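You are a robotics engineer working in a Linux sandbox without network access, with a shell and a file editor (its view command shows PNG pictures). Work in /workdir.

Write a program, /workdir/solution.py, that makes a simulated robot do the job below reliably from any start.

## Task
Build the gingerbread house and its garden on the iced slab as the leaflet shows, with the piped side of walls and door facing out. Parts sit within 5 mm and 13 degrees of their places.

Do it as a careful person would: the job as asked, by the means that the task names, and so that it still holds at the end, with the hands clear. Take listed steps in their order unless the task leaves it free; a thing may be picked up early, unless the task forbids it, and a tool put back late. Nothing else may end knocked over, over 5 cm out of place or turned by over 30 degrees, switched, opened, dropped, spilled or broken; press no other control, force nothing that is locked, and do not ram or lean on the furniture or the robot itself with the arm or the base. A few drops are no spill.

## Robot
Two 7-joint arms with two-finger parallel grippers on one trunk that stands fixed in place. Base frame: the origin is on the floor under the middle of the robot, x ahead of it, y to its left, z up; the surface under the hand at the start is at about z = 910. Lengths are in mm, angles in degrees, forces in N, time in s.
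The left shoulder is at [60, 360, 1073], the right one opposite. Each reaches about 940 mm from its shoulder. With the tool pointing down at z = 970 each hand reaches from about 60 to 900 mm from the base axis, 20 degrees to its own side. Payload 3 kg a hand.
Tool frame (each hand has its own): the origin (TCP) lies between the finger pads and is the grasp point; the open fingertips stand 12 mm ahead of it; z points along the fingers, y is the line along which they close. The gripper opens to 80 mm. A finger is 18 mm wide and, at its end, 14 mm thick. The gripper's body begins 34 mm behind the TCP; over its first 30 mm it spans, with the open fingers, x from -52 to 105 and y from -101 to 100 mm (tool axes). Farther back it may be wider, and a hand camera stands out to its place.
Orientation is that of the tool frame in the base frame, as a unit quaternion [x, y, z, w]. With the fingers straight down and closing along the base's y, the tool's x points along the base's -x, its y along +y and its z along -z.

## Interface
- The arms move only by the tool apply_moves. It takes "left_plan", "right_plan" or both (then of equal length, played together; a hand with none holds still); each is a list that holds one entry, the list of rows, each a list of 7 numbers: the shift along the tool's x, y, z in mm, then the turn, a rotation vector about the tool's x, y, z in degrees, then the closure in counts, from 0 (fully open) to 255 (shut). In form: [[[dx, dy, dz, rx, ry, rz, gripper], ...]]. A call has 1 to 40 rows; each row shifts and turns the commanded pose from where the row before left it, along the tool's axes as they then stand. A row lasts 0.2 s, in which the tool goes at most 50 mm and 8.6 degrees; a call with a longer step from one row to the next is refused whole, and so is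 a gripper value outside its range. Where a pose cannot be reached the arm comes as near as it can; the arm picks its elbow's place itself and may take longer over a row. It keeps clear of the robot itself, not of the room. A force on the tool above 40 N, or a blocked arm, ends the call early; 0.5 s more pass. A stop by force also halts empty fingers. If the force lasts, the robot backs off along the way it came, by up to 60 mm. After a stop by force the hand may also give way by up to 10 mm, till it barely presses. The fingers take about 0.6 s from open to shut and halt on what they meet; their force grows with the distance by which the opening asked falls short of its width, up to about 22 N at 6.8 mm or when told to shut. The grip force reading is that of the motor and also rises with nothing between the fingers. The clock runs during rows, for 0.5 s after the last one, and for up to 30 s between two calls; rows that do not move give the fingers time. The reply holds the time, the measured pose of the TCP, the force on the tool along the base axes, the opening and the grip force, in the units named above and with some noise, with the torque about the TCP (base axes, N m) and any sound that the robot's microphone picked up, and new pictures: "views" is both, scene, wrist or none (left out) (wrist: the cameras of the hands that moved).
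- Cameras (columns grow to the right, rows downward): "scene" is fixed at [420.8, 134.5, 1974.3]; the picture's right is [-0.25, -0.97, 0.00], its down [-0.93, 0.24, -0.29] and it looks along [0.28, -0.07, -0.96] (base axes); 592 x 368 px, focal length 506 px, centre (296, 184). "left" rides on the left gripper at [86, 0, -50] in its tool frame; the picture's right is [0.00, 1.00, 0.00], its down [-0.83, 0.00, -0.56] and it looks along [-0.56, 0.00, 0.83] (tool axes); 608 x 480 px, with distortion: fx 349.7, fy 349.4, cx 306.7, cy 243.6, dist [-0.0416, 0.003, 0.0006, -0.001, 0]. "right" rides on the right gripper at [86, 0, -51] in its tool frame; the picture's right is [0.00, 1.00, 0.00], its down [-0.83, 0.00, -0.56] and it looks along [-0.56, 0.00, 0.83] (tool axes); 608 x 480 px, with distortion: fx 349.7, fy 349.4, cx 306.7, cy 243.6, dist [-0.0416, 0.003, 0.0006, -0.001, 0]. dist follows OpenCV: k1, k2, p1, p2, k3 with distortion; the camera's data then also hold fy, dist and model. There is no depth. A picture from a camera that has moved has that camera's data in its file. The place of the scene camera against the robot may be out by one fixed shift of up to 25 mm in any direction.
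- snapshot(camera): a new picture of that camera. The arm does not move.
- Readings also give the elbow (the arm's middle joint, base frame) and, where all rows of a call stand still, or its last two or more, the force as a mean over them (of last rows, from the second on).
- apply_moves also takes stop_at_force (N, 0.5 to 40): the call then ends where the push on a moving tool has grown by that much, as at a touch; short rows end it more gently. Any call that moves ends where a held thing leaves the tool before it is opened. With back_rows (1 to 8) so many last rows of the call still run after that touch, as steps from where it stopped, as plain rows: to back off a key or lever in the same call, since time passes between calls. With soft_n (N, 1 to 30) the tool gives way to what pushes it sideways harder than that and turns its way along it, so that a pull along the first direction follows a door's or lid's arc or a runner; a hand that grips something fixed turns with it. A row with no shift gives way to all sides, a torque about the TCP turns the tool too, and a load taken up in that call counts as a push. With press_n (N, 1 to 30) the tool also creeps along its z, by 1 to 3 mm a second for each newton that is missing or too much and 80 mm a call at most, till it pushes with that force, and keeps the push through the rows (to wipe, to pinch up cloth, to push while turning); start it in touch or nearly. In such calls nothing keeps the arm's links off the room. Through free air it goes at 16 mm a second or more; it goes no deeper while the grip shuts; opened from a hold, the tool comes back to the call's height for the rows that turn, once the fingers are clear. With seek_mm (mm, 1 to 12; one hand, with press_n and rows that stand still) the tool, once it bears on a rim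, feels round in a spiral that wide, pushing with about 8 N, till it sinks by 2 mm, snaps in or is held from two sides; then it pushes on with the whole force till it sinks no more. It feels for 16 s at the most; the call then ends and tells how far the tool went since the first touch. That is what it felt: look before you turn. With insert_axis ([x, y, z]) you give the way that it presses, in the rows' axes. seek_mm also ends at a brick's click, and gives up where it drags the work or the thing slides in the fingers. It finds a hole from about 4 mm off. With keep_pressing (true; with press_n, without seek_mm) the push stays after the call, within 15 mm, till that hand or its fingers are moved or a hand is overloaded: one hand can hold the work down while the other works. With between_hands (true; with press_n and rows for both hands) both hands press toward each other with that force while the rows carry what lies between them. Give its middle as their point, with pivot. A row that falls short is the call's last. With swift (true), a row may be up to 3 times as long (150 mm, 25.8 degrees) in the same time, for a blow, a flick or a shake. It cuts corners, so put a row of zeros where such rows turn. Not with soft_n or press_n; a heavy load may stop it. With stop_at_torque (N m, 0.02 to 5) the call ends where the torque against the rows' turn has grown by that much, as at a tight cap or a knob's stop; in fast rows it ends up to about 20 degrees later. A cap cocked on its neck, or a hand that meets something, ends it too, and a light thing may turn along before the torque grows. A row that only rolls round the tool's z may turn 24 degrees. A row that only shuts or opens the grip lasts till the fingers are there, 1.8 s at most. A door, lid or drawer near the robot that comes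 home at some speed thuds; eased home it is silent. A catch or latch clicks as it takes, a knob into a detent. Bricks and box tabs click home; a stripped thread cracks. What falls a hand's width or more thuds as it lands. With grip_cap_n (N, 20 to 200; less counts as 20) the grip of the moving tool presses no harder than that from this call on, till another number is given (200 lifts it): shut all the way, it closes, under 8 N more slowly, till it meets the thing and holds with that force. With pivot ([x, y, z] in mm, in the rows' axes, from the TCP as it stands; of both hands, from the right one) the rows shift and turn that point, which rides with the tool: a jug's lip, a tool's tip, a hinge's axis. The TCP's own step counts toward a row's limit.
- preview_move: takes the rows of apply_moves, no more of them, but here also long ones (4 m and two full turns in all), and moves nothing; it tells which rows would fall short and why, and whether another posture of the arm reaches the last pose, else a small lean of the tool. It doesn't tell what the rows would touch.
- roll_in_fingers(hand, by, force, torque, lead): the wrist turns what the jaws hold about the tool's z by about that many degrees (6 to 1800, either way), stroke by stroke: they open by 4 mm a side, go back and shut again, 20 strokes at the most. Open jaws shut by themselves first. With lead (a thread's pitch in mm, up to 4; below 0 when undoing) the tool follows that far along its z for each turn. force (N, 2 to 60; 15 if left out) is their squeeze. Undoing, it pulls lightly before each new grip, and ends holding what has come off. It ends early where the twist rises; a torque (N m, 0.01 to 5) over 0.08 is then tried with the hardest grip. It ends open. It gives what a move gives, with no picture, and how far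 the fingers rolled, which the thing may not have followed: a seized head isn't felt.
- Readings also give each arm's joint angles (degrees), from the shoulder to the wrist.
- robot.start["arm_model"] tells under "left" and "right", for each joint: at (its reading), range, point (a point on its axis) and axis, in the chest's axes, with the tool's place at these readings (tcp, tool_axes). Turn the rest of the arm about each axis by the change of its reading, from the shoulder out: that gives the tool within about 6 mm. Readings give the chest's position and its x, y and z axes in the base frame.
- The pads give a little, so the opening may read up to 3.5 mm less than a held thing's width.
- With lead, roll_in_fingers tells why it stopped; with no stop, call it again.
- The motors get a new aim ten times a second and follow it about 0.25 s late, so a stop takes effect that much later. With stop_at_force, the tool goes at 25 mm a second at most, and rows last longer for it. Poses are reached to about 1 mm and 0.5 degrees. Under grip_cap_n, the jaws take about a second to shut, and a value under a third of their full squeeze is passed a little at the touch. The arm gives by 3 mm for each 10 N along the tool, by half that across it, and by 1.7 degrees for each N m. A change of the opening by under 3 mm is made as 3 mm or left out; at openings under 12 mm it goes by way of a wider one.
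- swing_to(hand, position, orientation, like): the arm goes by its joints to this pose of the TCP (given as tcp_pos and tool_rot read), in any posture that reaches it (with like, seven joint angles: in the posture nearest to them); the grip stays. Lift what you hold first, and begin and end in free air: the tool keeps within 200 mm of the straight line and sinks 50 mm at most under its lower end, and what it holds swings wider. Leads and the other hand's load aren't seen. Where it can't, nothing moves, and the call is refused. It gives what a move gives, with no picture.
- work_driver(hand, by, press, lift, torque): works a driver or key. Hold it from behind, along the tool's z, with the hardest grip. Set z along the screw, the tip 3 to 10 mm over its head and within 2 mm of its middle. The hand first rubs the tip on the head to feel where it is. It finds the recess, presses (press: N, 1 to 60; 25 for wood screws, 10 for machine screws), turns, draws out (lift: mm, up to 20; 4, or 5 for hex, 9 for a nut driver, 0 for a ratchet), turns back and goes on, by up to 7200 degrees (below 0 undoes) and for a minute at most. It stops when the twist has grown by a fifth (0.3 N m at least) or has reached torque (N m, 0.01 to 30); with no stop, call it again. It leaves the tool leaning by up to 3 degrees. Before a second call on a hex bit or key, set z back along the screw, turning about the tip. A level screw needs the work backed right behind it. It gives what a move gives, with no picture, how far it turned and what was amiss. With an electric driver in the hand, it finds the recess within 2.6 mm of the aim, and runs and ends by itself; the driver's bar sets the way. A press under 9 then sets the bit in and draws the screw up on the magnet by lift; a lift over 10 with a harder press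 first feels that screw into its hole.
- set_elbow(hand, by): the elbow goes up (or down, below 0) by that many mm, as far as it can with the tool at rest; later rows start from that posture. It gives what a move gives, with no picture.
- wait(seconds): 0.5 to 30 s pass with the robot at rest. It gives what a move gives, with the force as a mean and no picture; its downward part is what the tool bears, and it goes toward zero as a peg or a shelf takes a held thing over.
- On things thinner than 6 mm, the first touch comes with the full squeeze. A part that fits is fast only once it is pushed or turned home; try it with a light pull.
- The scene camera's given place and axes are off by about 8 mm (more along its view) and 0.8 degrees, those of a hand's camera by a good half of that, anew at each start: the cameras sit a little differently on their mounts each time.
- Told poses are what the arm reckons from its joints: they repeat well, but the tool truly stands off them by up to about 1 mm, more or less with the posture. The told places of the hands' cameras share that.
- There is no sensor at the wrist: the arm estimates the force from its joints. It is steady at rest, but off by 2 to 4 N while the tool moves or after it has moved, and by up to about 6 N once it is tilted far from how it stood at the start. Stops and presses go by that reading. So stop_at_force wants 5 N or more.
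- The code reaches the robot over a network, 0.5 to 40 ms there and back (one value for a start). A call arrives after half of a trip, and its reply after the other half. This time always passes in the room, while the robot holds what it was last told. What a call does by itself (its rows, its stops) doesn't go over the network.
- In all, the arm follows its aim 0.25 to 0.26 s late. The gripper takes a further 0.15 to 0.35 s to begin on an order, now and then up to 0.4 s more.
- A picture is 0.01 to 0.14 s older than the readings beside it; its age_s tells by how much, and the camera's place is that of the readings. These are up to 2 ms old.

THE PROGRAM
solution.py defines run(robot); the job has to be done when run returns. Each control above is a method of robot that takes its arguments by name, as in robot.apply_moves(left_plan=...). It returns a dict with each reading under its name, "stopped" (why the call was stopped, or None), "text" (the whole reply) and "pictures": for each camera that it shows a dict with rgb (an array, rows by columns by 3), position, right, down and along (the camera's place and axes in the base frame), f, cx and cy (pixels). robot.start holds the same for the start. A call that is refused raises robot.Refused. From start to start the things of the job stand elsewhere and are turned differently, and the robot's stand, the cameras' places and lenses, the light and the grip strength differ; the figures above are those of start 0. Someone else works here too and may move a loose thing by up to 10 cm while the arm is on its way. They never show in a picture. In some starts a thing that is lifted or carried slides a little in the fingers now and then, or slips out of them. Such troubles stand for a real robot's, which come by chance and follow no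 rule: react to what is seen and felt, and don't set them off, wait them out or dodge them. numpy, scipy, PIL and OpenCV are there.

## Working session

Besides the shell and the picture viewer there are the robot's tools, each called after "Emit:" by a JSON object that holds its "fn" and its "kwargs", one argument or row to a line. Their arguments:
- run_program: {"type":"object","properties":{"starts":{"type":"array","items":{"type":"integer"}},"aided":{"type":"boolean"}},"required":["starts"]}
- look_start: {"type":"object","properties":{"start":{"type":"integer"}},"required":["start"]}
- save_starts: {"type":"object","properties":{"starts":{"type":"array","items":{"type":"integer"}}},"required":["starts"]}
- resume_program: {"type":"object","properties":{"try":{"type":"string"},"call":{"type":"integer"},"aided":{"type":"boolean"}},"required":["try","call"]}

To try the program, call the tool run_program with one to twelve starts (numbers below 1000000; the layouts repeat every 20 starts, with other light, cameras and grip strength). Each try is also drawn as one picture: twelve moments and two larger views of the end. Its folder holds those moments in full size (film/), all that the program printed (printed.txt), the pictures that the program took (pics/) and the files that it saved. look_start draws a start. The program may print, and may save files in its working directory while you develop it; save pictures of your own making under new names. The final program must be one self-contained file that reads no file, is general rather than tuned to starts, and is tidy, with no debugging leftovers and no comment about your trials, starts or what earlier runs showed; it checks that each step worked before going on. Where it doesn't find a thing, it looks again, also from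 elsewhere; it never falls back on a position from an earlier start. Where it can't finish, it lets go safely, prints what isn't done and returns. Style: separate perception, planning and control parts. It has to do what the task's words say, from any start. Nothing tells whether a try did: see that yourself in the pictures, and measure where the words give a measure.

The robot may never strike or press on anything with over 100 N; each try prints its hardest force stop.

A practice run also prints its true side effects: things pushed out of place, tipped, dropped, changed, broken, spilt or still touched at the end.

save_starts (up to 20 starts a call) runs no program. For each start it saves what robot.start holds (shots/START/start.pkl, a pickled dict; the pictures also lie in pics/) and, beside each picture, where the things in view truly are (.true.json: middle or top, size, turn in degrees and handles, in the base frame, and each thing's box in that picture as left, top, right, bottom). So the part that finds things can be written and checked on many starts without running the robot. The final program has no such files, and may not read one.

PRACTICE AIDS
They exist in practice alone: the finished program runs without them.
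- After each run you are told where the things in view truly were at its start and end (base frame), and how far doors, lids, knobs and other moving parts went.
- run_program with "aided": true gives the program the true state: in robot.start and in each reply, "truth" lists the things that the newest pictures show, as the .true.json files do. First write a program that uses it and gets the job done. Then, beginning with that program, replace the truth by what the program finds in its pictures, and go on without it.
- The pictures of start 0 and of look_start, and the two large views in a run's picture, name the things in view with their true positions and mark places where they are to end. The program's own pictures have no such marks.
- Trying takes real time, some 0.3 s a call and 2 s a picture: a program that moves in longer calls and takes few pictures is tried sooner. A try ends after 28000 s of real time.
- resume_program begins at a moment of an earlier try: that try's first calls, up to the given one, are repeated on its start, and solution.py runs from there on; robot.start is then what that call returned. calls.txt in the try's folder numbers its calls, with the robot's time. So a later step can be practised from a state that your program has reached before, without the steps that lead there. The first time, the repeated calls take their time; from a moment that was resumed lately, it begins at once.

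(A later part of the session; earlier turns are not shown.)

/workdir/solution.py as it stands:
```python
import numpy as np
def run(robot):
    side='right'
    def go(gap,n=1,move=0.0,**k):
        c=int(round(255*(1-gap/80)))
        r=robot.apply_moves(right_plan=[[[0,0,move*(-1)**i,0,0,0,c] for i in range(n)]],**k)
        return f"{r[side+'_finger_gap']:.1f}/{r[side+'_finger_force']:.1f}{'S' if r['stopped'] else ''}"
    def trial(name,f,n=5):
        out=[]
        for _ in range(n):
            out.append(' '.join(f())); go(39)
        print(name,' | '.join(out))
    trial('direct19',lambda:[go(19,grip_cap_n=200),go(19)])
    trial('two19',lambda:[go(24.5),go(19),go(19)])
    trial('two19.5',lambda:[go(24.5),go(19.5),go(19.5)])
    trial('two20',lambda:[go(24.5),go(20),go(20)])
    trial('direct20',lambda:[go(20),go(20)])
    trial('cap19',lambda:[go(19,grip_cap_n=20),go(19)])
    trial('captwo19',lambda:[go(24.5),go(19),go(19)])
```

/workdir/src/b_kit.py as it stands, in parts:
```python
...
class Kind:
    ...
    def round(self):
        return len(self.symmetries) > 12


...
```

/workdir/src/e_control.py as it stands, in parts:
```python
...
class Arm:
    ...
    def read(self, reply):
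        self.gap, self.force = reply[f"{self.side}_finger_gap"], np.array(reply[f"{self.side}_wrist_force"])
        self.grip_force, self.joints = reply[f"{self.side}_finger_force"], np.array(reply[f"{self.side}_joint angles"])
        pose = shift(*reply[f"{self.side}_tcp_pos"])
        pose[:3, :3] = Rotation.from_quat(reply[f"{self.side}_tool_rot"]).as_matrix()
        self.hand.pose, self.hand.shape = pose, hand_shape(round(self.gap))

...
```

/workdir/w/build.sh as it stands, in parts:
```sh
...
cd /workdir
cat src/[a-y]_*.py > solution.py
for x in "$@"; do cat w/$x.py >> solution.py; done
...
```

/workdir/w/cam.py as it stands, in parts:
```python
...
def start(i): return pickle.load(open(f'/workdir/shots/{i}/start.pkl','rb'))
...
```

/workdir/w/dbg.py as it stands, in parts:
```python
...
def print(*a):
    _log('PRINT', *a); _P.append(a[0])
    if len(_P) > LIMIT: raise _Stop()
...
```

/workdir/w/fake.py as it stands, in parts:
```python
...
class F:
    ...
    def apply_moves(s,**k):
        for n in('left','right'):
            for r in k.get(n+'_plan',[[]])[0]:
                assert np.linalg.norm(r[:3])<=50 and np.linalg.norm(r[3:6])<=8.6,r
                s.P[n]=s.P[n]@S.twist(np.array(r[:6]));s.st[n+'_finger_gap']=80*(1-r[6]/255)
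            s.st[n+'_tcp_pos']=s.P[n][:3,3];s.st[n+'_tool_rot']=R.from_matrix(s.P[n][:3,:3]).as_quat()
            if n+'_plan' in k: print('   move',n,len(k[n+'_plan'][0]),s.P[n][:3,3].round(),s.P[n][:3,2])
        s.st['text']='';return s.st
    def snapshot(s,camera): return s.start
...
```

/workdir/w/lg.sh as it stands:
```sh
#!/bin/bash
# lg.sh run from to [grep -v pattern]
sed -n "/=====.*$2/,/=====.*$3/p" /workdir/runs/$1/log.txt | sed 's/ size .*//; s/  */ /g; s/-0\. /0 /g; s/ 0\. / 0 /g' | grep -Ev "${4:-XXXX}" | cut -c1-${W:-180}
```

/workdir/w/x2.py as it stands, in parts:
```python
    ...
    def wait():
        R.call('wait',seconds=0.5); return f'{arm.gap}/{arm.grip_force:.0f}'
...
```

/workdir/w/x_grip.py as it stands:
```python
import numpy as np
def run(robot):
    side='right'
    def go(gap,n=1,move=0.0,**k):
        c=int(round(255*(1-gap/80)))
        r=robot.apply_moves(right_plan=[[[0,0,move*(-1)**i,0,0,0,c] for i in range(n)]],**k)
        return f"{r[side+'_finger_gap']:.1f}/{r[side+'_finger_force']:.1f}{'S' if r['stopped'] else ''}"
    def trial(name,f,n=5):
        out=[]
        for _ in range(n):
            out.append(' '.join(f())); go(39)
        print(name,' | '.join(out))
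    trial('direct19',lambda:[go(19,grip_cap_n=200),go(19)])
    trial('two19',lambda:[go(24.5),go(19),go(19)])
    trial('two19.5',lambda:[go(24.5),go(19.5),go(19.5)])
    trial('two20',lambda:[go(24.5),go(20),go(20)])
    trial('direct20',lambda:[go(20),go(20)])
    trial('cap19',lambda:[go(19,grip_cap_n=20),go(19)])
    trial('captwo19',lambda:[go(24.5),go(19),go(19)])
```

Emit:
{"fn": "resume_program", "kwargs": {
  "try": "028_start140",
  "call": 61,
  "aided": true
}}

```text
start 140: the program ran to its end; ended at 279 s after 125 calls; force stops 0; side effects: ginger green broken; picture: runs/029_start140/film.png
truly, at the start (base frame, mm): iced cake slab middle [682.0, 40.0, 919.0], turned -88.0 degrees; plain gable wall middle [778.0, 454.0, 968.0], turned -74.0 degrees; star gable wall middle [735.0, 442.0, 968.0], turned -74.0 degrees; gingerbread side wall middle [692.0, 429.0, 950.0], turned -74.0 degrees; gingerbread roof panel middle [750.0, -192.0, 944.0], turned -98.0 degrees; gingerbread fence middle [605.0, 404.0, 941.0], turned -74.0 degrees; peppermint stick middle [644.0, -172.0, 953.0], turned -98.0 degrees; gingerbread side wall middle [648.0, 417.0, 950.0], turned -74.0 degrees; gingerbread roof panel middle [738.0, -276.0, 944.0], turned -98.0 degrees; gingerbread fence middle [562.0, 392.0, 941.0], turned -74.0 degrees; peppermint stick middle [637.0, -221.0, 953.0], turned -98.0 degrees; wafer roll middle [592.0, -271.0, 928.0], turned 177.0 degrees; chocolate door middle [672.0, 283.0, 947.0], turned -74.0 degrees; gingerbread chimney middle [619.0, -350.0, 977.0], turned -98.0 degrees; green tree biscuit middle [816.0, 325.0, 956.0], turned -74.0 degrees; white tree biscuit middle [744.0, 304.0, 961.0], turned -74.0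 degrees
truly, at the end (base frame, mm): iced cake slab middle [682.0, 40.0, 919.0], turned -88.0 degrees; plain gable wall middle [778.0, 454.0, 968.0], turned -74.0 degrees; star gable wall middle [735.0, 442.0, 968.0], turned -74.0 degrees; gingerbread side wall middle [692.0, 429.0, 950.0], turned -74.0 degrees; gingerbread roof panel middle [750.0, -192.0, 944.0], turned -98.0 degrees; gingerbread fence middle [605.0, 404.0, 941.0], turned -74.0 degrees; peppermint stick middle [644.0, -172.0, 953.0], turned -98.0 degrees; gingerbread side wall middle [648.0, 417.0, 950.0], turned -74.0 degrees; gingerbread roof panel middle [738.0, -276.0, 944.0], turned -98.0 degrees; gingerbread fence middle [562.0, 392.0, 941.0], turned -74.0 degrees; peppermint stick middle [637.0, -221.0, 953.0], turned -98.0 degrees; wafer roll middle [592.0, -271.0, 929.0], turned 177.0 degrees; chocolate door middle [672.0, 283.0, 947.0], turned -74.0 degrees; gingerbread chimney middle [619.0, -350.0, 977.0], turned -98.0 degrees; green tree biscuit middle [816.0, 325.0, 956.0], turned -74.0 degrees; white tree biscuit middle [744.0, 304.0, 961.0], turned -74.0 degrees
direct19 16.1/29.0S 19.2/0.1 | 19.2/0.1 19.2/0.1 | 19.2/0.1 19.2/0.1 | 19.2/0.0 19.2/0.0 | 19.2/0.0 19.2/0.0
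two19 24.1/0.1 19.2/0.0 19.2/0.1 | 24.1/0.0 19.2/0.0 19.2/0.1 | 24.1/0.1 19.2/0.1 19.2/0.0 | 24.1/0.0 19.2/0.0 19.2/0.1 | 24.1/0.1 19.2/0.0 19.2/0.1
two19.5 24.1/0.1 19.2/0.0 19.2/0.1 | 24.1/0.1 19.2/0.1 19.2/0.1 | 24.1/0.0 19.2/0.0 19.2/0.0 | 24.1/0.0 19.2/0.0 19.2/0.0 | 24.1/0.1 19.2/0.0 19.2/0.0
two20 24.1/0.0 20.2/0.2 20.2/0.0 | 24.1/0.0 20.2/0.0 20.2/0.1 | 24.1/0.0 20.2/0.0 20.2/0.1 | 24.1/0.1 20.2/0.1 20.2/0.1 | 24.1/0.0 20.2/0.0 20.2/0.1
direct20 20.2/0.1 20.2/0.1 | 20.2/0.2 20.2/0.1 | 20.2/0.1 20.2/0.2 | 20.2/0.0 20.2/0.0 | 20.2/0.0 20.2/0.1
cap19 19.2/0.0 19.2/0.0 | 19.5/0.0 19.5/0.1 | 19.2/0.0 19.2/0.0 | 19.2/0.0 19.2/0.1 | 19.3/0.1 19.3/0.1
captwo19 25.8/0.1 20.8/0.1 20.8/0.0 | 24.9/0.1 19.9/0.0 19.9/0.1 | 24.9/0.0 19.9/0.1 19.9/0.1 | 25.3/0.0 20.4/0.1 20.4/0.0 | 24.1/0.1 19.1/0.0 19.1/0.0
```

```bash
cd /workdir && python - <<'E'
s=open('w/x_grip.py').read()
i=s.index("    trial('direct19'")
s=s[:i]+'''    trial('two22',lambda:[go(26,grip_cap_n=200),go(22),go(22)],2)
    trial('two21',lambda:[go(25),go(21),go(21)],3)
    trial('direct21',lambda:[go(21),go(21)],3)
    trial('two20',lambda:[go(24),go(20),go(20)],3)
    trial('direct20',lambda:[go(20),go(20)],3)
    trial('two19',lambda:[go(23),go(19),go(19)],3)
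    trial('direct19',lambda:[go(19),go(19)],3)
    trial('two20',lambda:[go(24),go(20),go(20)],1)
'''
open('solution.py','w').write(s)
E
```

```text
(no output)
```

Emit:
{"fn": "resume_program", "kwargs": {
  "try": "028_start140",
  "call": 61,
  "aided": true
}}

```text
start 140: the program ran to its end; ended at 240 s after 75 calls; force stops 0; side effects: none; picture: runs/030_start140/film.png
truly, at the start (base frame, mm): iced cake slab middle [682.0, 40.0, 919.0], turned -88.0 degrees; plain gable wall middle [778.0, 454.0, 968.0], turned -74.0 degrees; star gable wall middle [735.0, 442.0, 968.0], turned -74.0 degrees; gingerbread side wall middle [692.0, 429.0, 950.0], turned -74.0 degrees; gingerbread roof panel middle [750.0, -192.0, 944.0], turned -98.0 degrees; gingerbread fence middle [605.0, 404.0, 941.0], turned -74.0 degrees; peppermint stick middle [644.0, -172.0, 953.0], turned -98.0 degrees; gingerbread side wall middle [648.0, 417.0, 950.0], turned -74.0 degrees; gingerbread roof panel middle [738.0, -276.0, 944.0], turned -98.0 degrees; gingerbread fence middle [562.0, 392.0, 941.0], turned -74.0 degrees; peppermint stick middle [637.0, -221.0, 953.0], turned -98.0 degrees; wafer roll middle [592.0, -271.0, 928.0], turned 177.0 degrees; chocolate door middle [672.0, 283.0, 947.0], turned -74.0 degrees; gingerbread chimney middle [619.0, -350.0, 977.0], turned -98.0 degrees; green tree biscuit middle [816.0, 325.0, 956.0], turned -74.0 degrees; white tree biscuit middle [744.0, 304.0, 961.0], turned -74.0 degrees
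truly, at the end (base frame, mm): iced cake slab middle [682.0, 40.0, 919.0], turned -88.0 degrees; plain gable wall middle [778.0, 454.0, 968.0], turned -74.0 degrees; star gable wall middle [735.0, 442.0, 968.0], turned -74.0 degrees; gingerbread side wall middle [692.0, 429.0, 950.0], turned -74.0 degrees; gingerbread roof panel middle [750.0, -192.0, 944.0], turned -98.0 degrees; gingerbread fence middle [605.0, 404.0, 941.0], turned -74.0 degrees; peppermint stick middle [644.0, -172.0, 953.0], turned -98.0 degrees; gingerbread side wall middle [648.0, 417.0, 950.0], turned -74.0 degrees; gingerbread fence middle [562.0, 392.0, 941.0], turned -74.0 degrees; chocolate door middle [672.0, 283.0, 947.0], turned -74.0 degrees; gingerbread chimney middle [619.0, -350.0, 977.0], turned -98.0 degrees; green tree biscuit middle [816.0, 325.0, 956.0], turned -74.0 degrees; white tree biscuit middle [744.0, 304.0, 961.0], turned -74.0 degrees; red gumdrop middle [516.0, -329.0, 934.0], turned -22.0 degrees; green gumdrop middle [668.0, -136.0, 934.0], turned 162.0 degrees; yellow gumdrop middle [595.0, -413.0, 920.0], turned -9.0 degrees
two22 25.5/0.1 21.4/0.1 21.4/0.1 | 25.5/0.1 21.4/0.1 21.4/0.1
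two21 25.5/0.1 20.7/0.9 20.7/0.9 | 24.8/0.0 20.8/0.5 20.8/0.5 | 24.9/0.0 20.8/0.0 20.8/0.3
direct21 21.0/0.4 21.0/0.5 | 21.0/0.4 21.0/0.0 | 21.1/0.1 21.1/0.2
two20 24.1/0.1 16.9/25.5 20.2/0.1 | 24.3/0.1 20.2/0.0 20.2/0.1 | 24.3/0.1 20.2/0.0 20.2/0.1
direct20 20.2/0.1 20.2/0.1 | 20.2/0.0 20.2/0.0 | 20.2/0.0 20.2/0.0
two19 23.2/0.1 19.3/0.6 19.3/0.3 | 23.4/0.1 19.3/0.3 19.3/0.8 | 22.3/0.1 19.3/0.0 19.3/0.3
direct19 19.3/0.2 19.3/0.0 | 19.3/0.1 19.3/0.0 | 19.3/0.1 19.3/0.1
two20 24.4/0.0 20.4/0.0 20.4/0.1
```

```bash
cd /workdir && for d in runs/01[7-9]_* runs/02[0-8]_*; do grep -H "opening" $d/log.txt 2>/dev/null | grep -E "(left|right) (8\.[0-9]*|7\.[0-9]*|12\.[1-9][0-9]*|11\.[0-9]*) [0-9.]+ [0-9.]+$" | awk -v d=$(basename $d) '{printf "%.1f>%s/%s ", $5,$6,$7} END {print d}'; done; sed -n '62,76p' runs/030_start140/calls.txt; head -30 runs/030_start140/calls.txt; cat runs/030_start140/printed.txt | head -3
```

```text
12.3>12.2/1.1 8.2>9.5/6.2 8.2>9.3/6.1 017_start107
12.3>11.2/4.0 017_start111
018_start107
12.3>11.9/0.0 11.3>11.6/0.0 11.3>11.3/0.1 11.3>10.8/0.0 11.3>11.6/0.1 11.3>11.3/0.4 019_start102
12.3>12.8/1.8 8.2>9.5/4.1 8.2>9.5/14.5 019_start113
020_start102
021_start102
022_start102
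12.3>12.5/1.0 12.3>12.2/1.1 8.2>9.6/5.0 8.2>9.4/15.0 023_start122
12.3>12.2/1.2 12.3>12.1/1.1 8.2>9.5/8.3 8.2>9.3/6.7 023_start131
12.3>12.2/0.8 8.2>9.8/5.7 8.2>9.4/4.6 023_start139
12.3>13.8/0.2 12.3>12.3/1.2 12.3>12.3/1.3 8.2>9.6/4.2 8.2>8.4/13.4 8.2>9.6/5.0 024_start121
024_start123
12.3>11.2/4.0 12.3>12.4/1.1 8.2>9.2/15.2 8.2>9.2/14.8 024_start126
12.3>12.6/0.8 12.3>14.0/0.2 12.3>12.2/1.1 8.2>9.4/7.5 8.2>9.4/6.8 024_start128
025_start128
026_start128
12.3>12.3/0.9 8.2>9.3/12.4 8.2>9.6/4.1 027_start123
8.2>9.5/5.3 8.2>9.1/15.8 12.3>12.2/0.1 11.3>11.6/0.9 027_start129
12.3>11.1/4.4 8.2>9.7/3.0 8.2>9.7/3.6 027_start134
12.3>12.5/0.4 12.3>12.4/0.7 8.2>9.7/5.4 8.2>9.4/19.3 027_start135
12.3>11.0/3.7 8.2>9.6/5.0 8.2>9.1/15.5 027_start136
12.3>12.2/1.7 8.2>8.8/21.5 8.2>9.4/7.0 028_start140
12.3>12.6/1.2 8.2>9.6/7.4 8.2>9.0/23.2 028_start143
12.3>10.9/3.6 8.2>9.5/6.3 8.2>9.0/20.3 028_start144
12.3>12.1/0.6 8.2>8.7/20.8 8.2>9.6/5.1 028_start149
12.3>12.6/0.6 12.3>12.4/1.1 8.2>9.4/5.6 8.2>8.7/18.6 028_start155
62 152.9 s apply_moves
63 154.1 s apply_moves
64 154.9 s apply_moves
65 155.8 s apply_moves
66 156.9 s apply_moves
67 158.2 s apply_moves
68 158.9 s apply_moves
69 159.9 s apply_moves
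70 161.0 s apply_moves
71 162.1 s apply_moves
72 162.9 s apply_moves
73 164.0 s apply_moves
74 165.1 s apply_moves
75 166.4 s apply_moves
76 167.1 s apply_moves
1 7.5 s apply_moves
2 7.5 s snapshot
3 11.8 s apply_moves
4 11.8 s snapshot
5 14.8 s apply_moves
6 14.8 s snapshot
7 18.9 s apply_moves
8 18.9 s snapshot
9 24.2 s apply_moves
10 28.2 s apply_moves
11 28.3 s snapshot
12 32.6 s apply_moves
13 32.6 s snapshot
14 35.3 s apply_moves
15 35.4 s snapshot
16 39.5 s apply_moves
17 39.5 s snapshot
18 43.5 s apply_moves
19 43.6 s snapshot
20 46.9 s apply_moves
21 46.9 s snapshot
22 52.1 s apply_moves
23 52.2 s snapshot
24 55.5 s apply_moves
25 55.5 s snapshot
26 87.5 s apply_moves
27 87.5 s snapshot
28 91.2 s apply_moves
29 91.2 s snapshot
30 94.2 s apply_moves
two22 25.5/0.1 21.4/0.1 21.4/0.1 | 25.5/0.1 21.4/0.1 21.4/0.1
two21 25.5/0.1 20.7/0.9 20.7/0.9 | 24.8/0.0 20.8/0.5 20.8/0.5 | 24.9/0.0 20.8/0.0 20.8/0.3
direct21 21.0/0.4 21.0/0.5 | 21.0/0.4 21.0/0.0 | 21.1/0.1 21.1/0.2
```

```bash
cd /workdir && W=120 w/lg.sh 028_start140 "set in the chimney" "set in the door" "fit|recog" | head -8; cat > solution.py <<'E'
import numpy as np
def run(robot):
    side='right'
    T=[robot.start['t']]
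    def go(gap,n=1,move=0.0,**k):
        c=int(round(255*(1-gap/80)))
        r=robot.apply_moves(right_plan=[[[0,0,move*(-1)**i,0,0,0,c] for i in range(n)]],**k)
        dt=r['t']-T[0];T[0]=r['t']
        return f"{r[side+'_finger_gap']:.1f}/{r[side+'_finger_force']:.1f}{'S' if r['stopped'] else ''}({dt:.1f})"
    def trial(name,f,n=5):
        out=[]
        for _ in range(n):
            out.append(' '.join(f())); go(39)
        print(name,' | '.join(out))
    go(39,grip_cap_n=200)
    for g in (22,21.5,21,20.5,20,19,18):
        trial(f'direct{g}',lambda:[go(g),go(g)],4)
    for g in (21,20,19):
        trial(f'two{g}',lambda:[go(g+4),go(g),go(g)][1:],4)
    for g in (21,20,19):
        trial(f'moving{g}',lambda:[go(g,2,0.3),go(g)],4)
E
```

```text
[340 108s] ===== set in the chimney
[344 109s] plan chimney | right g0.0 c0.0 gap40 at[ 0 0. 92.] z[0 0 -1.] | right g0.0 c0.0 gap40 at[ 0 0. 92.] z[0 0 -1.
[348 110s] opening right 40 40.0 0.0
[350 110s] feel right short 0.5 [1. 0.3 0.5]
[352 110s] opening right 0 21.3 18.8
[362 111s] measured [ 0.92 -0.8 30.73 -0.4 -0.12 -0.19] in hand [-0.86 -0.12 -0.42 0.05 -0.01 0.19] belief-truth [ 0.44 
[369 111s] measured [-0.41 0.11 11.1 0.04 -0.03 0.23] in hand [-0.72 0.01 -0.3 0.3 -0.02 0.33] belief-truth [0.24 0.37 0
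[375 111s] feel right short 1.6 [ 1.6 -0.4 3.3]
```

Emit:
{"fn": "resume_program", "kwargs": {
  "try": "028_start140",
  "call": 350,
  "aided": true
}}

```text
start 140: the program ran to its end; ended at 753 s after 169 calls; force stops 0; side effects: ginger green broken; picture: runs/031_start140/film.png
truly, at the start (base frame, mm): iced cake slab middle [682.0, 40.0, 919.0], turned -88.0 degrees; plain gable wall middle [778.0, 454.0, 968.0], turned -74.0 degrees; star gable wall middle [735.0, 442.0, 968.0], turned -74.0 degrees; gingerbread side wall middle [692.0, 429.0, 950.0], turned -74.0 degrees; gingerbread roof panel middle [750.0, -192.0, 944.0], turned -98.0 degrees; gingerbread fence middle [605.0, 404.0, 941.0], turned -74.0 degrees; peppermint stick middle [644.0, -172.0, 953.0], turned -98.0 degrees; gingerbread side wall middle [648.0, 417.0, 950.0], turned -74.0 degrees; gingerbread roof panel middle [738.0, -276.0, 944.0], turned -98.0 degrees; gingerbread fence middle [562.0, 392.0, 941.0], turned -74.0 degrees; peppermint stick middle [637.0, -221.0, 953.0], turned -98.0 degrees; wafer roll middle [592.0, -271.0, 928.0], turned 177.0 degrees; chocolate door middle [672.0, 283.0, 947.0], turned -74.0 degrees; gingerbread chimney middle [619.0, -350.0, 977.0], turned -98.0 degrees; green tree biscuit middle [816.0, 325.0, 956.0], turned -74.0 degrees; white tree biscuit middle [744.0, 304.0, 961.0], turned -74.0 degrees
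truly, at the end (base frame, mm): iced cake slab middle [680.0, 40.0, 919.0], turned -88.0 degrees; plain gable wall middle [766.0, 44.0, 966.0], turned -87.0 degrees; star gable wall middle [682.0, 40.0, 966.0], turned -88.0 degrees; gingerbread side wall middle [723.0, 87.0, 948.0], turned -178.0 degrees; gingerbread roof panel middle [750.0, -192.0, 944.0], turned -98.0 degrees; gingerbread fence middle [605.0, 404.0, 941.0], turned -74.0 degrees; gingerbread side wall middle [726.0, -5.0, 948.0], turned 2.0 degrees; gingerbread roof panel middle [738.0, -276.0, 944.0], turned -98.0 degrees; gingerbread fence middle [562.0, 392.0, 941.0], turned -74.0 degrees; peppermint stick middle [637.0, -221.0, 953.0], turned -98.0 degrees; wafer roll middle [592.0, -271.0, 929.0], turned 177.0 degrees; chocolate door middle [672.0, 283.0, 947.0], turned -74.0 degrees; gingerbread chimney middle [619.0, -349.0, 977.0], turned -98.0 degrees; green tree biscuit middle [816.0, 325.0, 956.0], turned -74.0 degrees; white tree biscuit middle [744.0, 304.0, 961.0], turned -74.0 degrees; red gumdrop middle [516.0, -329.0, 934.0], turned -22.0 degrees
direct22 22.1/0.1(1.6) 22.1/0.0(0.7) | 22.1/0.0(1.2) 22.1/0.1(0.7) | 22.1/0.1(1.2) 22.1/0.0(0.7) | 22.1/0.1(1.2) 22.1/0.0(0.7)
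direct21.5 22.1/0.1(1.0) 22.1/0.0(0.7) | 22.1/0.0(1.2) 22.1/0.1(0.7) | 22.1/0.1(1.2) 22.1/0.1(0.7) | 22.1/0.0(1.0) 22.1/0.1(0.7)
direct21 20.8/38.3S(1.2) 20.8/38.7(0.7) | 21.8/4.0(1.1) 21.8/3.7(0.8) | 21.8/3.6(1.1) 21.8/4.1(0.8) | 21.8/4.5(1.1) 21.8/3.5(0.8)
direct20.5 21.4/11.1(0.9) 21.4/11.1(0.8) | 21.4/9.0(1.9) 21.4/8.6(0.7) | 21.4/10.8(1.3) 21.4/10.6(0.7) | 21.4/8.6(1.8) 21.4/8.6(0.8)
direct20 21.4/10.2(1.1) 21.4/10.7(0.8) | 21.4/11.0(1.3) 21.4/11.0(0.8) | 21.4/11.3(1.1) 21.4/11.8(0.8) | 21.4/11.5(1.3) 21.4/11.1(0.8)
direct19 21.3/14.8(1.0) 21.3/14.5(0.7) | 21.3/15.1(1.2) 21.3/15.5(0.7) | 21.3/16.0(1.2) 21.3/15.6(0.7) | 21.3/15.1(1.4) 21.3/15.5(0.7)
direct18 21.1/23.0(1.4) 21.1/23.3(0.7) | 21.1/23.1(1.4) 21.1/22.9(0.7) | 21.0/26.1(1.0) 21.0/26.7(0.7) | 21.1/26.8(1.1) 21.1/27.1(0.7)
two21 20.8/38.5S(1.2) 20.8/38.5(0.8) | 21.8/3.6(1.2) 21.8/4.0(0.7) | 21.8/4.0(1.2) 21.8/4.3(0.8) | 21.8/4.3(1.2) 21.8/4.0(0.7)
two20 21.4/7.1(1.4) 21.4/7.5(0.7) | 21.4/11.5(0.9) 21.4/10.7(0.8) | 21.4/10.5(1.2) 21.4/10.4(0.7) | 21.4/10.5(0.9) 21.4/10.8(0.7)
two19 21.3/16.0(1.3) 21.3/14.7(0.7) | 21.3/15.4(1.3) 21.3/15.6(0.7) | 21.1/17.7(1.1) 21.1/17.0(0.8) | 21.3/15.8(1.3) 21.3/15.3(0.7)
moving21 21.0/39.0S(1.5) 20.8/38.4(0.7) | 21.8/4.0(1.1) 21.8/3.4(0.7) | 21.8/3.7(1.3) 21.8/4.2(0.7) | 21.8/4.6(1.3) 21.8/4.7(0.8)
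moving20 21.6/7.3(1.3) 21.6/7.5(0.8) | 21.4/10.6(1.3) 21.4/10.1(0.8) | 21.4/11.2(1.5) 21.4/11.1(0.8) | 21.4/10.3(1.3) 21.4/10.3(0.8)
moving19 21.4/15.7(1.8) 21.4/15.4(0.7) | 21.3/15.1(1.6) 21.3/15.2(0.7) | 21.3/15.1(1.6) 21.3/14.4(0.7) | 21.3/15.9(1.2) 21.3/15.3(0.7)
```

```bash
cd /workdir && cat > solution.py <<'E'
import numpy as np
def run(robot):
    side='right'
    T=[robot.start['t']];shown=[]
    def go(gap,n=1,move=0.0,**k):
        c=int(round(255*(1-gap/80)))
        r=robot.apply_moves(right_plan=[[[0,0,move*(-1)**i,0,0,0,c] for i in range(n)]],**k)
        dt=r['t']-T[0];T[0]=r['t']
        return f"{gap}>{r[side+'_finger_gap']:.1f}/{r[side+'_finger_force']:.1f}{'S' if r['stopped'] else ''}"
    def trial(name,seq,wait=0,wide=39,**k):
        out=[]
        for g in seq:
            out.append(go(g,**k)); go(wide)
            if wait: robot.wait(seconds=wait)
        print(name,' '.join(out))
    go(39,grip_cap_n=200)
    trial('same',[21]*8)
    trial('waits',[21]*4,25)
    trial('firm',[19,21]*4)
    trial('shut',[0,21]*3)
    trial('none',[23,21]*4)
    trial('values',[21.3,21,20.7,21,21.3,20.7,21.3,20.7])
    trial('wide',[21]*4,wide=60)
    trial('narrow',[21]*4,wide=26)
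    trial('cap',[19,21]*4,grip_cap_n=20)
E
```

```text
(no output)
```

Emit:
{"fn": "resume_program", "kwargs": {
  "try": "028_start140",
  "call": 350,
  "aided": true
}}

```text
start 140: the program ran to its end; ended at 815 s after 121 calls; force stops 0; side effects: ginger green broken; picture: runs/032_start140/film.png
truly, at the start (base frame, mm): iced cake slab middle [682.0, 40.0, 919.0], turned -88.0 degrees; plain gable wall middle [778.0, 454.0, 968.0], turned -74.0 degrees; star gable wall middle [735.0, 442.0, 968.0], turned -74.0 degrees; gingerbread side wall middle [692.0, 429.0, 950.0], turned -74.0 degrees; gingerbread roof panel middle [750.0, -192.0, 944.0], turned -98.0 degrees; gingerbread fence middle [605.0, 404.0, 941.0], turned -74.0 degrees; peppermint stick middle [644.0, -172.0, 953.0], turned -98.0 degrees; gingerbread side wall middle [648.0, 417.0, 950.0], turned -74.0 degrees; gingerbread roof panel middle [738.0, -276.0, 944.0], turned -98.0 degrees; gingerbread fence middle [562.0, 392.0, 941.0], turned -74.0 degrees; peppermint stick middle [637.0, -221.0, 953.0], turned -98.0 degrees; wafer roll middle [592.0, -271.0, 928.0], turned 177.0 degrees; chocolate door middle [672.0, 283.0, 947.0], turned -74.0 degrees; gingerbread chimney middle [619.0, -350.0, 977.0], turned -98.0 degrees; green tree biscuit middle [816.0, 325.0, 956.0], turned -74.0 degrees; white tree biscuit middle [744.0, 304.0, 961.0], turned -74.0 degrees
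truly, at the end (base frame, mm): iced cake slab middle [680.0, 40.0, 919.0], turned -88.0 degrees; plain gable wall middle [766.0, 44.0, 966.0], turned -87.0 degrees; star gable wall middle [682.0, 40.0, 966.0], turned -88.0 degrees; gingerbread side wall middle [723.0, 87.0, 948.0], turned -178.0 degrees; gingerbread roof panel middle [750.0, -192.0, 944.0], turned -98.0 degrees; gingerbread fence middle [605.0, 404.0, 941.0], turned -74.0 degrees; gingerbread side wall middle [726.0, -5.0, 948.0], turned 2.0 degrees; gingerbread roof panel middle [738.0, -276.0, 944.0], turned -98.0 degrees; gingerbread fence middle [562.0, 392.0, 941.0], turned -74.0 degrees; peppermint stick middle [637.0, -221.0, 953.0], turned -98.0 degrees; wafer roll middle [592.0, -271.0, 929.0], turned 177.0 degrees; chocolate door middle [672.0, 283.0, 947.0], turned -74.0 degrees; gingerbread chimney middle [619.0, -350.0, 977.0], turned -98.0 degrees; green tree biscuit middle [816.0, 325.0, 956.0], turned -74.0 degrees; white tree biscuit middle [744.0, 304.0, 961.0], turned -74.0 degrees; red gumdrop middle [516.0, -329.0, 934.0], turned -22.0 degrees
same 21>20.8/38.5S 21>21.8/3.8 21>21.8/4.3 21>21.8/4.4 21>21.8/4.0 21>21.8/4.2 21>21.8/3.7 21>21.8/3.8
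waits 21>21.8/4.4 21>21.8/4.4 21>21.8/4.2 21>21.8/4.5
firm 19>21.3/16.0 21>20.8/38.4S 19>21.3/15.8 21>20.8/38.5 19>21.3/16.0 21>21.1/39.0S 19>21.3/15.0 21>20.8/38.5S
shut 0>20.8/40.9 21>21.8/3.0 0>20.8/41.1 21>21.8/3.8 0>20.8/41.1 21>21.8/4.1
none 23>22.6/0.0 21>21.8/3.7 23>22.6/0.0 21>21.8/4.1 23>22.6/0.0 21>21.8/4.2 23>22.6/0.1 21>21.8/4.1
values 21.3>21.4/10.4 21>20.8/38.4S 20.7>21.8/4.8 21>21.8/4.4 21.3>21.4/9.9 20.7>21.8/4.8 21.3>21.4/10.4 20.7>21.8/5.2
wide 21>21.8/4.3 21>21.8/3.9 21>21.8/3.9 21>21.8/4.2
narrow 21>21.8/3.8 21>21.8/3.9 21>21.8/4.0 21>21.8/3.9
cap 19>21.3/18.4 21>20.8/39.1 19>21.3/15.8 21>21.8/3.2 19>21.3/15.9 21>21.8/3.3 19>21.3/14.8 21>21.8/4.5
```

```bash
cd /workdir && cat > solution.py <<'E'
import numpy as np, time
def run(robot):
    side='right'
    def go(gap,move=0.0,**k):
        c=int(round(255*(1-gap/80)))
        return robot.apply_moves(right_plan=[[[0,0,move,0,0,0,c]]],**k)
    def rd(r,t0): return f"{r['t']-t0:.2f}:{r[side+'_finger_gap']:.1f}/{r[side+'_finger_force']:.0f}{'S' if r['stopped'] else ''}"
    p=robot.preview_move(right_plan=[[[0,0,0,0,0,0,0]]]);print(list(p))
    def trace(g,**k):
        t0=go(75,-3)['t'];t0=go(75)['t']
        out=[rd(go(g,3,**k),t0)]
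        for i in range(14):
            time.sleep(0.08)
            r=robot.preview_move(right_plan=[[[0,0,0,0,0,0,0]]]) if 'right_finger_gap' in p else robot.snapshot(camera='scene')
            out.append(rd(r,t0))
        print(g,' '.join(out))
    go(39,grip_cap_n=200)
    for g in (21,21,19,21,21.3): trace(g)
    for g in (19,21,0): trace(g,grip_cap_n=20)
E
```

```text
(no output)
```

Emit:
{"fn": "resume_program", "kwargs": {
  "try": "028_start140",
  "call": 350,
  "aided": true
}}

```text
start 140: the program crashed; ended at 582 s after 6 calls; force stops 0; side effects: ginger green broken; ginger chimney is still touched; picture: runs/033_start140/film.png
truly, at the start (base frame, mm): iced cake slab middle [682.0, 40.0, 919.0], turned -88.0 degrees; plain gable wall middle [778.0, 454.0, 968.0], turned -74.0 degrees; star gable wall middle [735.0, 442.0, 968.0], turned -74.0 degrees; gingerbread side wall middle [692.0, 429.0, 950.0], turned -74.0 degrees; gingerbread roof panel middle [750.0, -192.0, 944.0], turned -98.0 degrees; gingerbread fence middle [605.0, 404.0, 941.0], turned -74.0 degrees; peppermint stick middle [644.0, -172.0, 953.0], turned -98.0 degrees; gingerbread side wall middle [648.0, 417.0, 950.0], turned -74.0 degrees; gingerbread roof panel middle [738.0, -276.0, 944.0], turned -98.0 degrees; gingerbread fence middle [562.0, 392.0, 941.0], turned -74.0 degrees; peppermint stick middle [637.0, -221.0, 953.0], turned -98.0 degrees; wafer roll middle [592.0, -271.0, 928.0], turned 177.0 degrees; chocolate door middle [672.0, 283.0, 947.0], turned -74.0 degrees; gingerbread chimney middle [619.0, -350.0, 977.0], turned -98.0 degrees; green tree biscuit middle [816.0, 325.0, 956.0], turned -74.0 degrees; white tree biscuit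 middle [744.0, 304.0, 961.0], turned -74.0 degrees
truly, at the end (base frame, mm): iced cake slab middle [680.0, 40.0, 919.0], turned -88.0 degrees; plain gable wall middle [766.0, 44.0, 966.0], turned -87.0 degrees; star gable wall middle [682.0, 40.0, 966.0], turned -88.0 degrees; gingerbread side wall middle [723.0, 87.0, 948.0], turned -178.0 degrees; gingerbread roof panel middle [750.0, -192.0, 944.0], turned -98.0 degrees; gingerbread fence middle [605.0, 404.0, 941.0], turned -74.0 degrees; gingerbread side wall middle [726.0, -5.0, 948.0], turned 2.0 degrees; gingerbread roof panel middle [738.0, -276.0, 944.0], turned -98.0 degrees; gingerbread fence middle [562.0, 392.0, 941.0], turned -74.0 degrees; peppermint stick middle [637.0, -221.0, 953.0], turned -98.0 degrees; wafer roll middle [592.0, -271.0, 929.0], turned 177.0 degrees; chocolate door middle [672.0, 283.0, 947.0], turned -74.0 degrees; gingerbread chimney middle [619.0, -350.0, 977.0], turned -98.0 degrees; green tree biscuit middle [816.0, 325.0, 956.0], turned -74.0 degrees; white tree biscuit middle [744.0, 304.0, 961.0], turned -74.0 degrees; red gumdrop middle [516.0, -329.0, 934.0], turned -22.0 degrees
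['stopped', 'text', 'every row is in reach', 'truth', 'pictures']
Traceback (most recent call last):
  File "solution.py", line 18, in run
    for g in (21,21,19,21,21.3): trace(g)
                                 ~~~~~^^^
  File "solution.py", line 15, in trace
    out.append(rd(r,t0))
               ~~^^^^^^
  File "solution.py", line 7, in rd
    def rd(r,t0): return f"{r['t']-t0:.2f}:{r[side+'_finger_gap']:.1f}/{r[side+'_finger_force']:.0f}{'S' if r['stopped'] else ''}"
                            ~^^^^^
KeyError: 't'
```

```bash
cd /workdir && ls; ls w | tr '\n' ' '; ls runs | tr '\n' ' '; for d in runs/02[3-8]_*; do grep -H "opening" $d/log.txt 2>/dev/null | grep -E "(left|right) 0 [0-9.]+ [0-9.]+$" | awk -v d=$(basename $d) '{printf "%s/%s ", $6,$7} END {print d}'; done | cut -c1-220
```

```text
log.txt
moves.txt
pics
runs
shots
solution.py
src
src_ctx3
src_ctx4
src_ctx6
src_ctx8
start0
w
a.png b.png ba.py ba19.pkl base.py build.sh c.png cam.py col.pkl dbg.py drop1.py drops ds.py e1.py e10.py e11.py e12.py e13.py e14.py e15.py e16.py e17.py e18.py e2.py e3.py e4.py e5.py e6.py e7.py e8.py e9.py f.sh fake.py gains.pkl gen.txt he19.pkl lg.sh lib.py mc.py mc0.txt mc1.txt o.txt o1.txt o2.txt ov.py p19.pkl recal.pkl s0big.png sc0.png sc18.png sc9.png sheet.py sub.py sum.sh t1.py t10.py t11.py t12.py t13.py t14.py t15.py t16.py t17.py t18.py t19.py t2.py t20.py t21.py t22.py t23.py t24.py t25.py t26.py t27.py t3.py t30.py t31.py t32.py t33.py t34.py t35.py t36.py t4.py t40.py t41.py t42.py t43.py t44.py t45.py t46.py t47.py t48.py t49.py t5.py t6.py t7.py t8.py t9.py top.py v.py x1.py x2.py x_grip.py xgrip.py 002_start5 003_start0 005_start19 006_start19 007_start10 008_start42 008_start43 008_start47 008_start48 008_start49 008_start51 008_start53 008_start54 009_start0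 010_start60 010_start61 010_start62 010_start66 010_start73 010_start75 011_start60 011_start61 012_start60 012_start61 013_start61 014_start60 014_start61 014_start66 015_start60 015_start85 015_start87 016_start101 016_start106 017_start107 017_start111 018_start107 019_start102 019_start113 020_start102 021_start102 022_start102 023_start122 023_start131 023_start139 024_start121 024_start123 024_start126 024_start128 025_start128 026_start128 027_start123 027_start129 027_start134 027_start135 027_start136 028_start140 028_start143 028_start144 028_start149 028_start155 029_start140 030_start140 031_start140 032_start140 033_start140 6.5/24.3 6.5/23.1 6.8/23.9 6.8/23.4 21.3/17.6 30.9/18.1 16.4/17.0 16.4/17.6 6.8/22.9 6.8/23.2 6.8/21.6 58.2/17.3 023_start122
6.5/32.5 6.6/32.2 6.7/32.4 6.7/32.5 21.2/18.1 31.2/18.3 16.5/21.0 16.4/20.7 6.6/30.8 6.6/31.5 6.6/32.6 57.3/19.8 57.1/20.4 023_start131
6.6/22.2 6.6/22.3 6.6/22.2 6.6/22.0 21.3/19.3 31.1/19.4 16.4/17.6 16.4/17.1 6.6/22.9 6.6/22.4 6.6/22.6 6.6/23.2 58.1/19.5 023_start139
6.6/21.8 6.6/22.1 6.6/21.9 6.6/21.6 21.3/18.7 31.2/18.4 16.5/18.0 16.5/16.3 6.9/21.4 6.6/21.1 6.9/20.9 57.9/18.1 024_start121
6.6/21.7 6.6/22.2 6.0/22.3 6.6/22.2 6.6/21.8 6.6/21.7 024_start123
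6.6/22.0 6.6/23.0 6.8/22.6 6.8/22.7 21.2/20.3 20.8/19.0 21.0/19.4 30.8/19.2 16.4/16.9 16.4/16.3 6.6/22.2 6.2/21.3 6.8/22.2 58.0/19.6 024_start126
6.0/22.8 6.5/27.7 6.8/21.9 6.8/21.5 21.4/16.7 31.2/16.6 16.4/20.3 16.2/21.1 6.2/37.6 6.5/24.6 6.6/39.9 57.9/21.7 024_start128
025_start128
026_start128
6.6/21.8 6.6/21.4 6.6/21.6 6.6/22.3 21.3/22.4 30.9/22.1 16.5/22.4 16.2/22.1 6.9/22.5 6.9/21.9 6.9/22.0 57.9/21.4 027_start123
6.3/23.8 6.5/24.2 6.7/24.2 6.7/24.3 21.3/16.0 31.2/15.9 16.5/15.5 16.5/17.2 6.8/23.7 6.8/23.9 6.7/24.3 57.8/15.5 027_start129
6.5/21.7 6.5/22.2 6.8/21.3 6.8/21.8 21.3/18.2 31.1/19.0 16.5/18.7 16.5/16.4 6.8/22.0 6.8/21.8 6.8/22.2 57.8/18.4 027_start134
6.6/24.4 6.5/25.4 6.7/19.3 6.7/29.9 21.4/19.8 21.4/19.5 31.0/19.1 16.4/18.2 16.4/17.7 6.4/23.1 6.4/22.7 6.7/27.2 57.8/19.2 027_start135
6.7/23.2 6.7/24.1 6.7/24.3 6.7/20.1 6.7/23.1 21.1/18.6 31.0/18.2 16.6/17.3 16.6/17.3 6.5/22.2 6.7/22.2 6.7/22.9 57.6/16.7 027_start136
6.1/35.2 6.5/32.6 6.8/36.6 6.8/35.7 21.3/18.8 31.0/18.0 16.3/19.8 16.3/20.3 6.0/20.2 6.5/34.8 6.6/37.2 57.3/19.0 028_start140
6.0/31.9 6.0/33.4 6.6/34.2 6.6/33.6 21.6/18.2 30.9/18.2 16.5/17.4 16.5/18.1 6.6/22.9 6.0/31.6 6.6/33.7 57.9/17.6 028_start143
6.4/31.1 6.4/31.6 6.7/31.5 6.7/28.3 21.3/17.3 30.5/19.6 16.2/19.3 16.2/19.3 5.9/20.2 5.9/21.4 6.7/31.2 58.0/20.6 028_start144
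5.9/18.5 6.2/33.4 6.8/34.1 6.8/33.3 21.1/19.0 31.0/16.9 16.4/18.6 16.4/18.3 6.5/32.5 6.2/31.6 6.5/34.4 58.0/17.2 028_start149
6.5/32.1 6.5/32.8 6.8/33.1 6.8/32.8 21.1/18.1 31.0/17.9 16.5/18.3 16.5/16.9 6.1/31.4 6.1/30.3 58.0/17.1 58.2/17.5 028_start155
```

```bash
cd /workdir; cat w/xgrip.py | head -50
```

```text
def _close(arm, gap, n=3, **k):
    arm.closure = round(255 * (1 - gap / 80)); o = []
    for _ in range(n):
        st = arm.play([arm.pose], **k); o.append(f"{arm.gap}/{arm.rig.robot.last[arm.side + '_finger_force']}" + ('!' if st else ''))
    return o
def _try(b, part, configs, n):
    shots = b.finder.locate(part)
    t = b.plan(part, parking_goals(part, b.world) if part.home is None else seat_goals(part, b.world.slab)); arm, hold = t.arm, t.pick
    on_part = inverse(part.pose) @ hold.tool
    b.rig.make_way(arm, hold.tool)
    b.finder.confirm(part, shots, b.rig.look_from(arm, hold.tool @ shift(z=-60)))
    tool = part.pose @ on_part
    arm.set_opening(hold.gap); arm.follow([tool @ shift(z=-35)], 12); arm.feel_way(tool, 5)
    for _ in range(n):
        for wide, ask, cap in configs:
            _close(arm, wide, 2, grip_cap_n=cap)
            _log('   CLOSE', wide, ask, cap, *_close(arm, ask, grip_cap_n=cap))
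    arm.set_opening(hold.gap)
    arm.back_off()
def _steps(b):
    P = {p.name: p for p in b.world.parts}
    return [('look', b.finder.survey), ('wafer', _try, b, P['wafer roll'], list(itertools.product((31, 17), (12.3, 11.7), (20, 200))), 6),
            ('stick', _try, b, P['left stick'], [(28, 9.6, 20), (28, 8.2, 20)], 6), ('stick2', _try, b, P['right stick'], [(28, 8.2, 200), (28, 9.6, 200)], 6)]
Builder.steps = _steps
```

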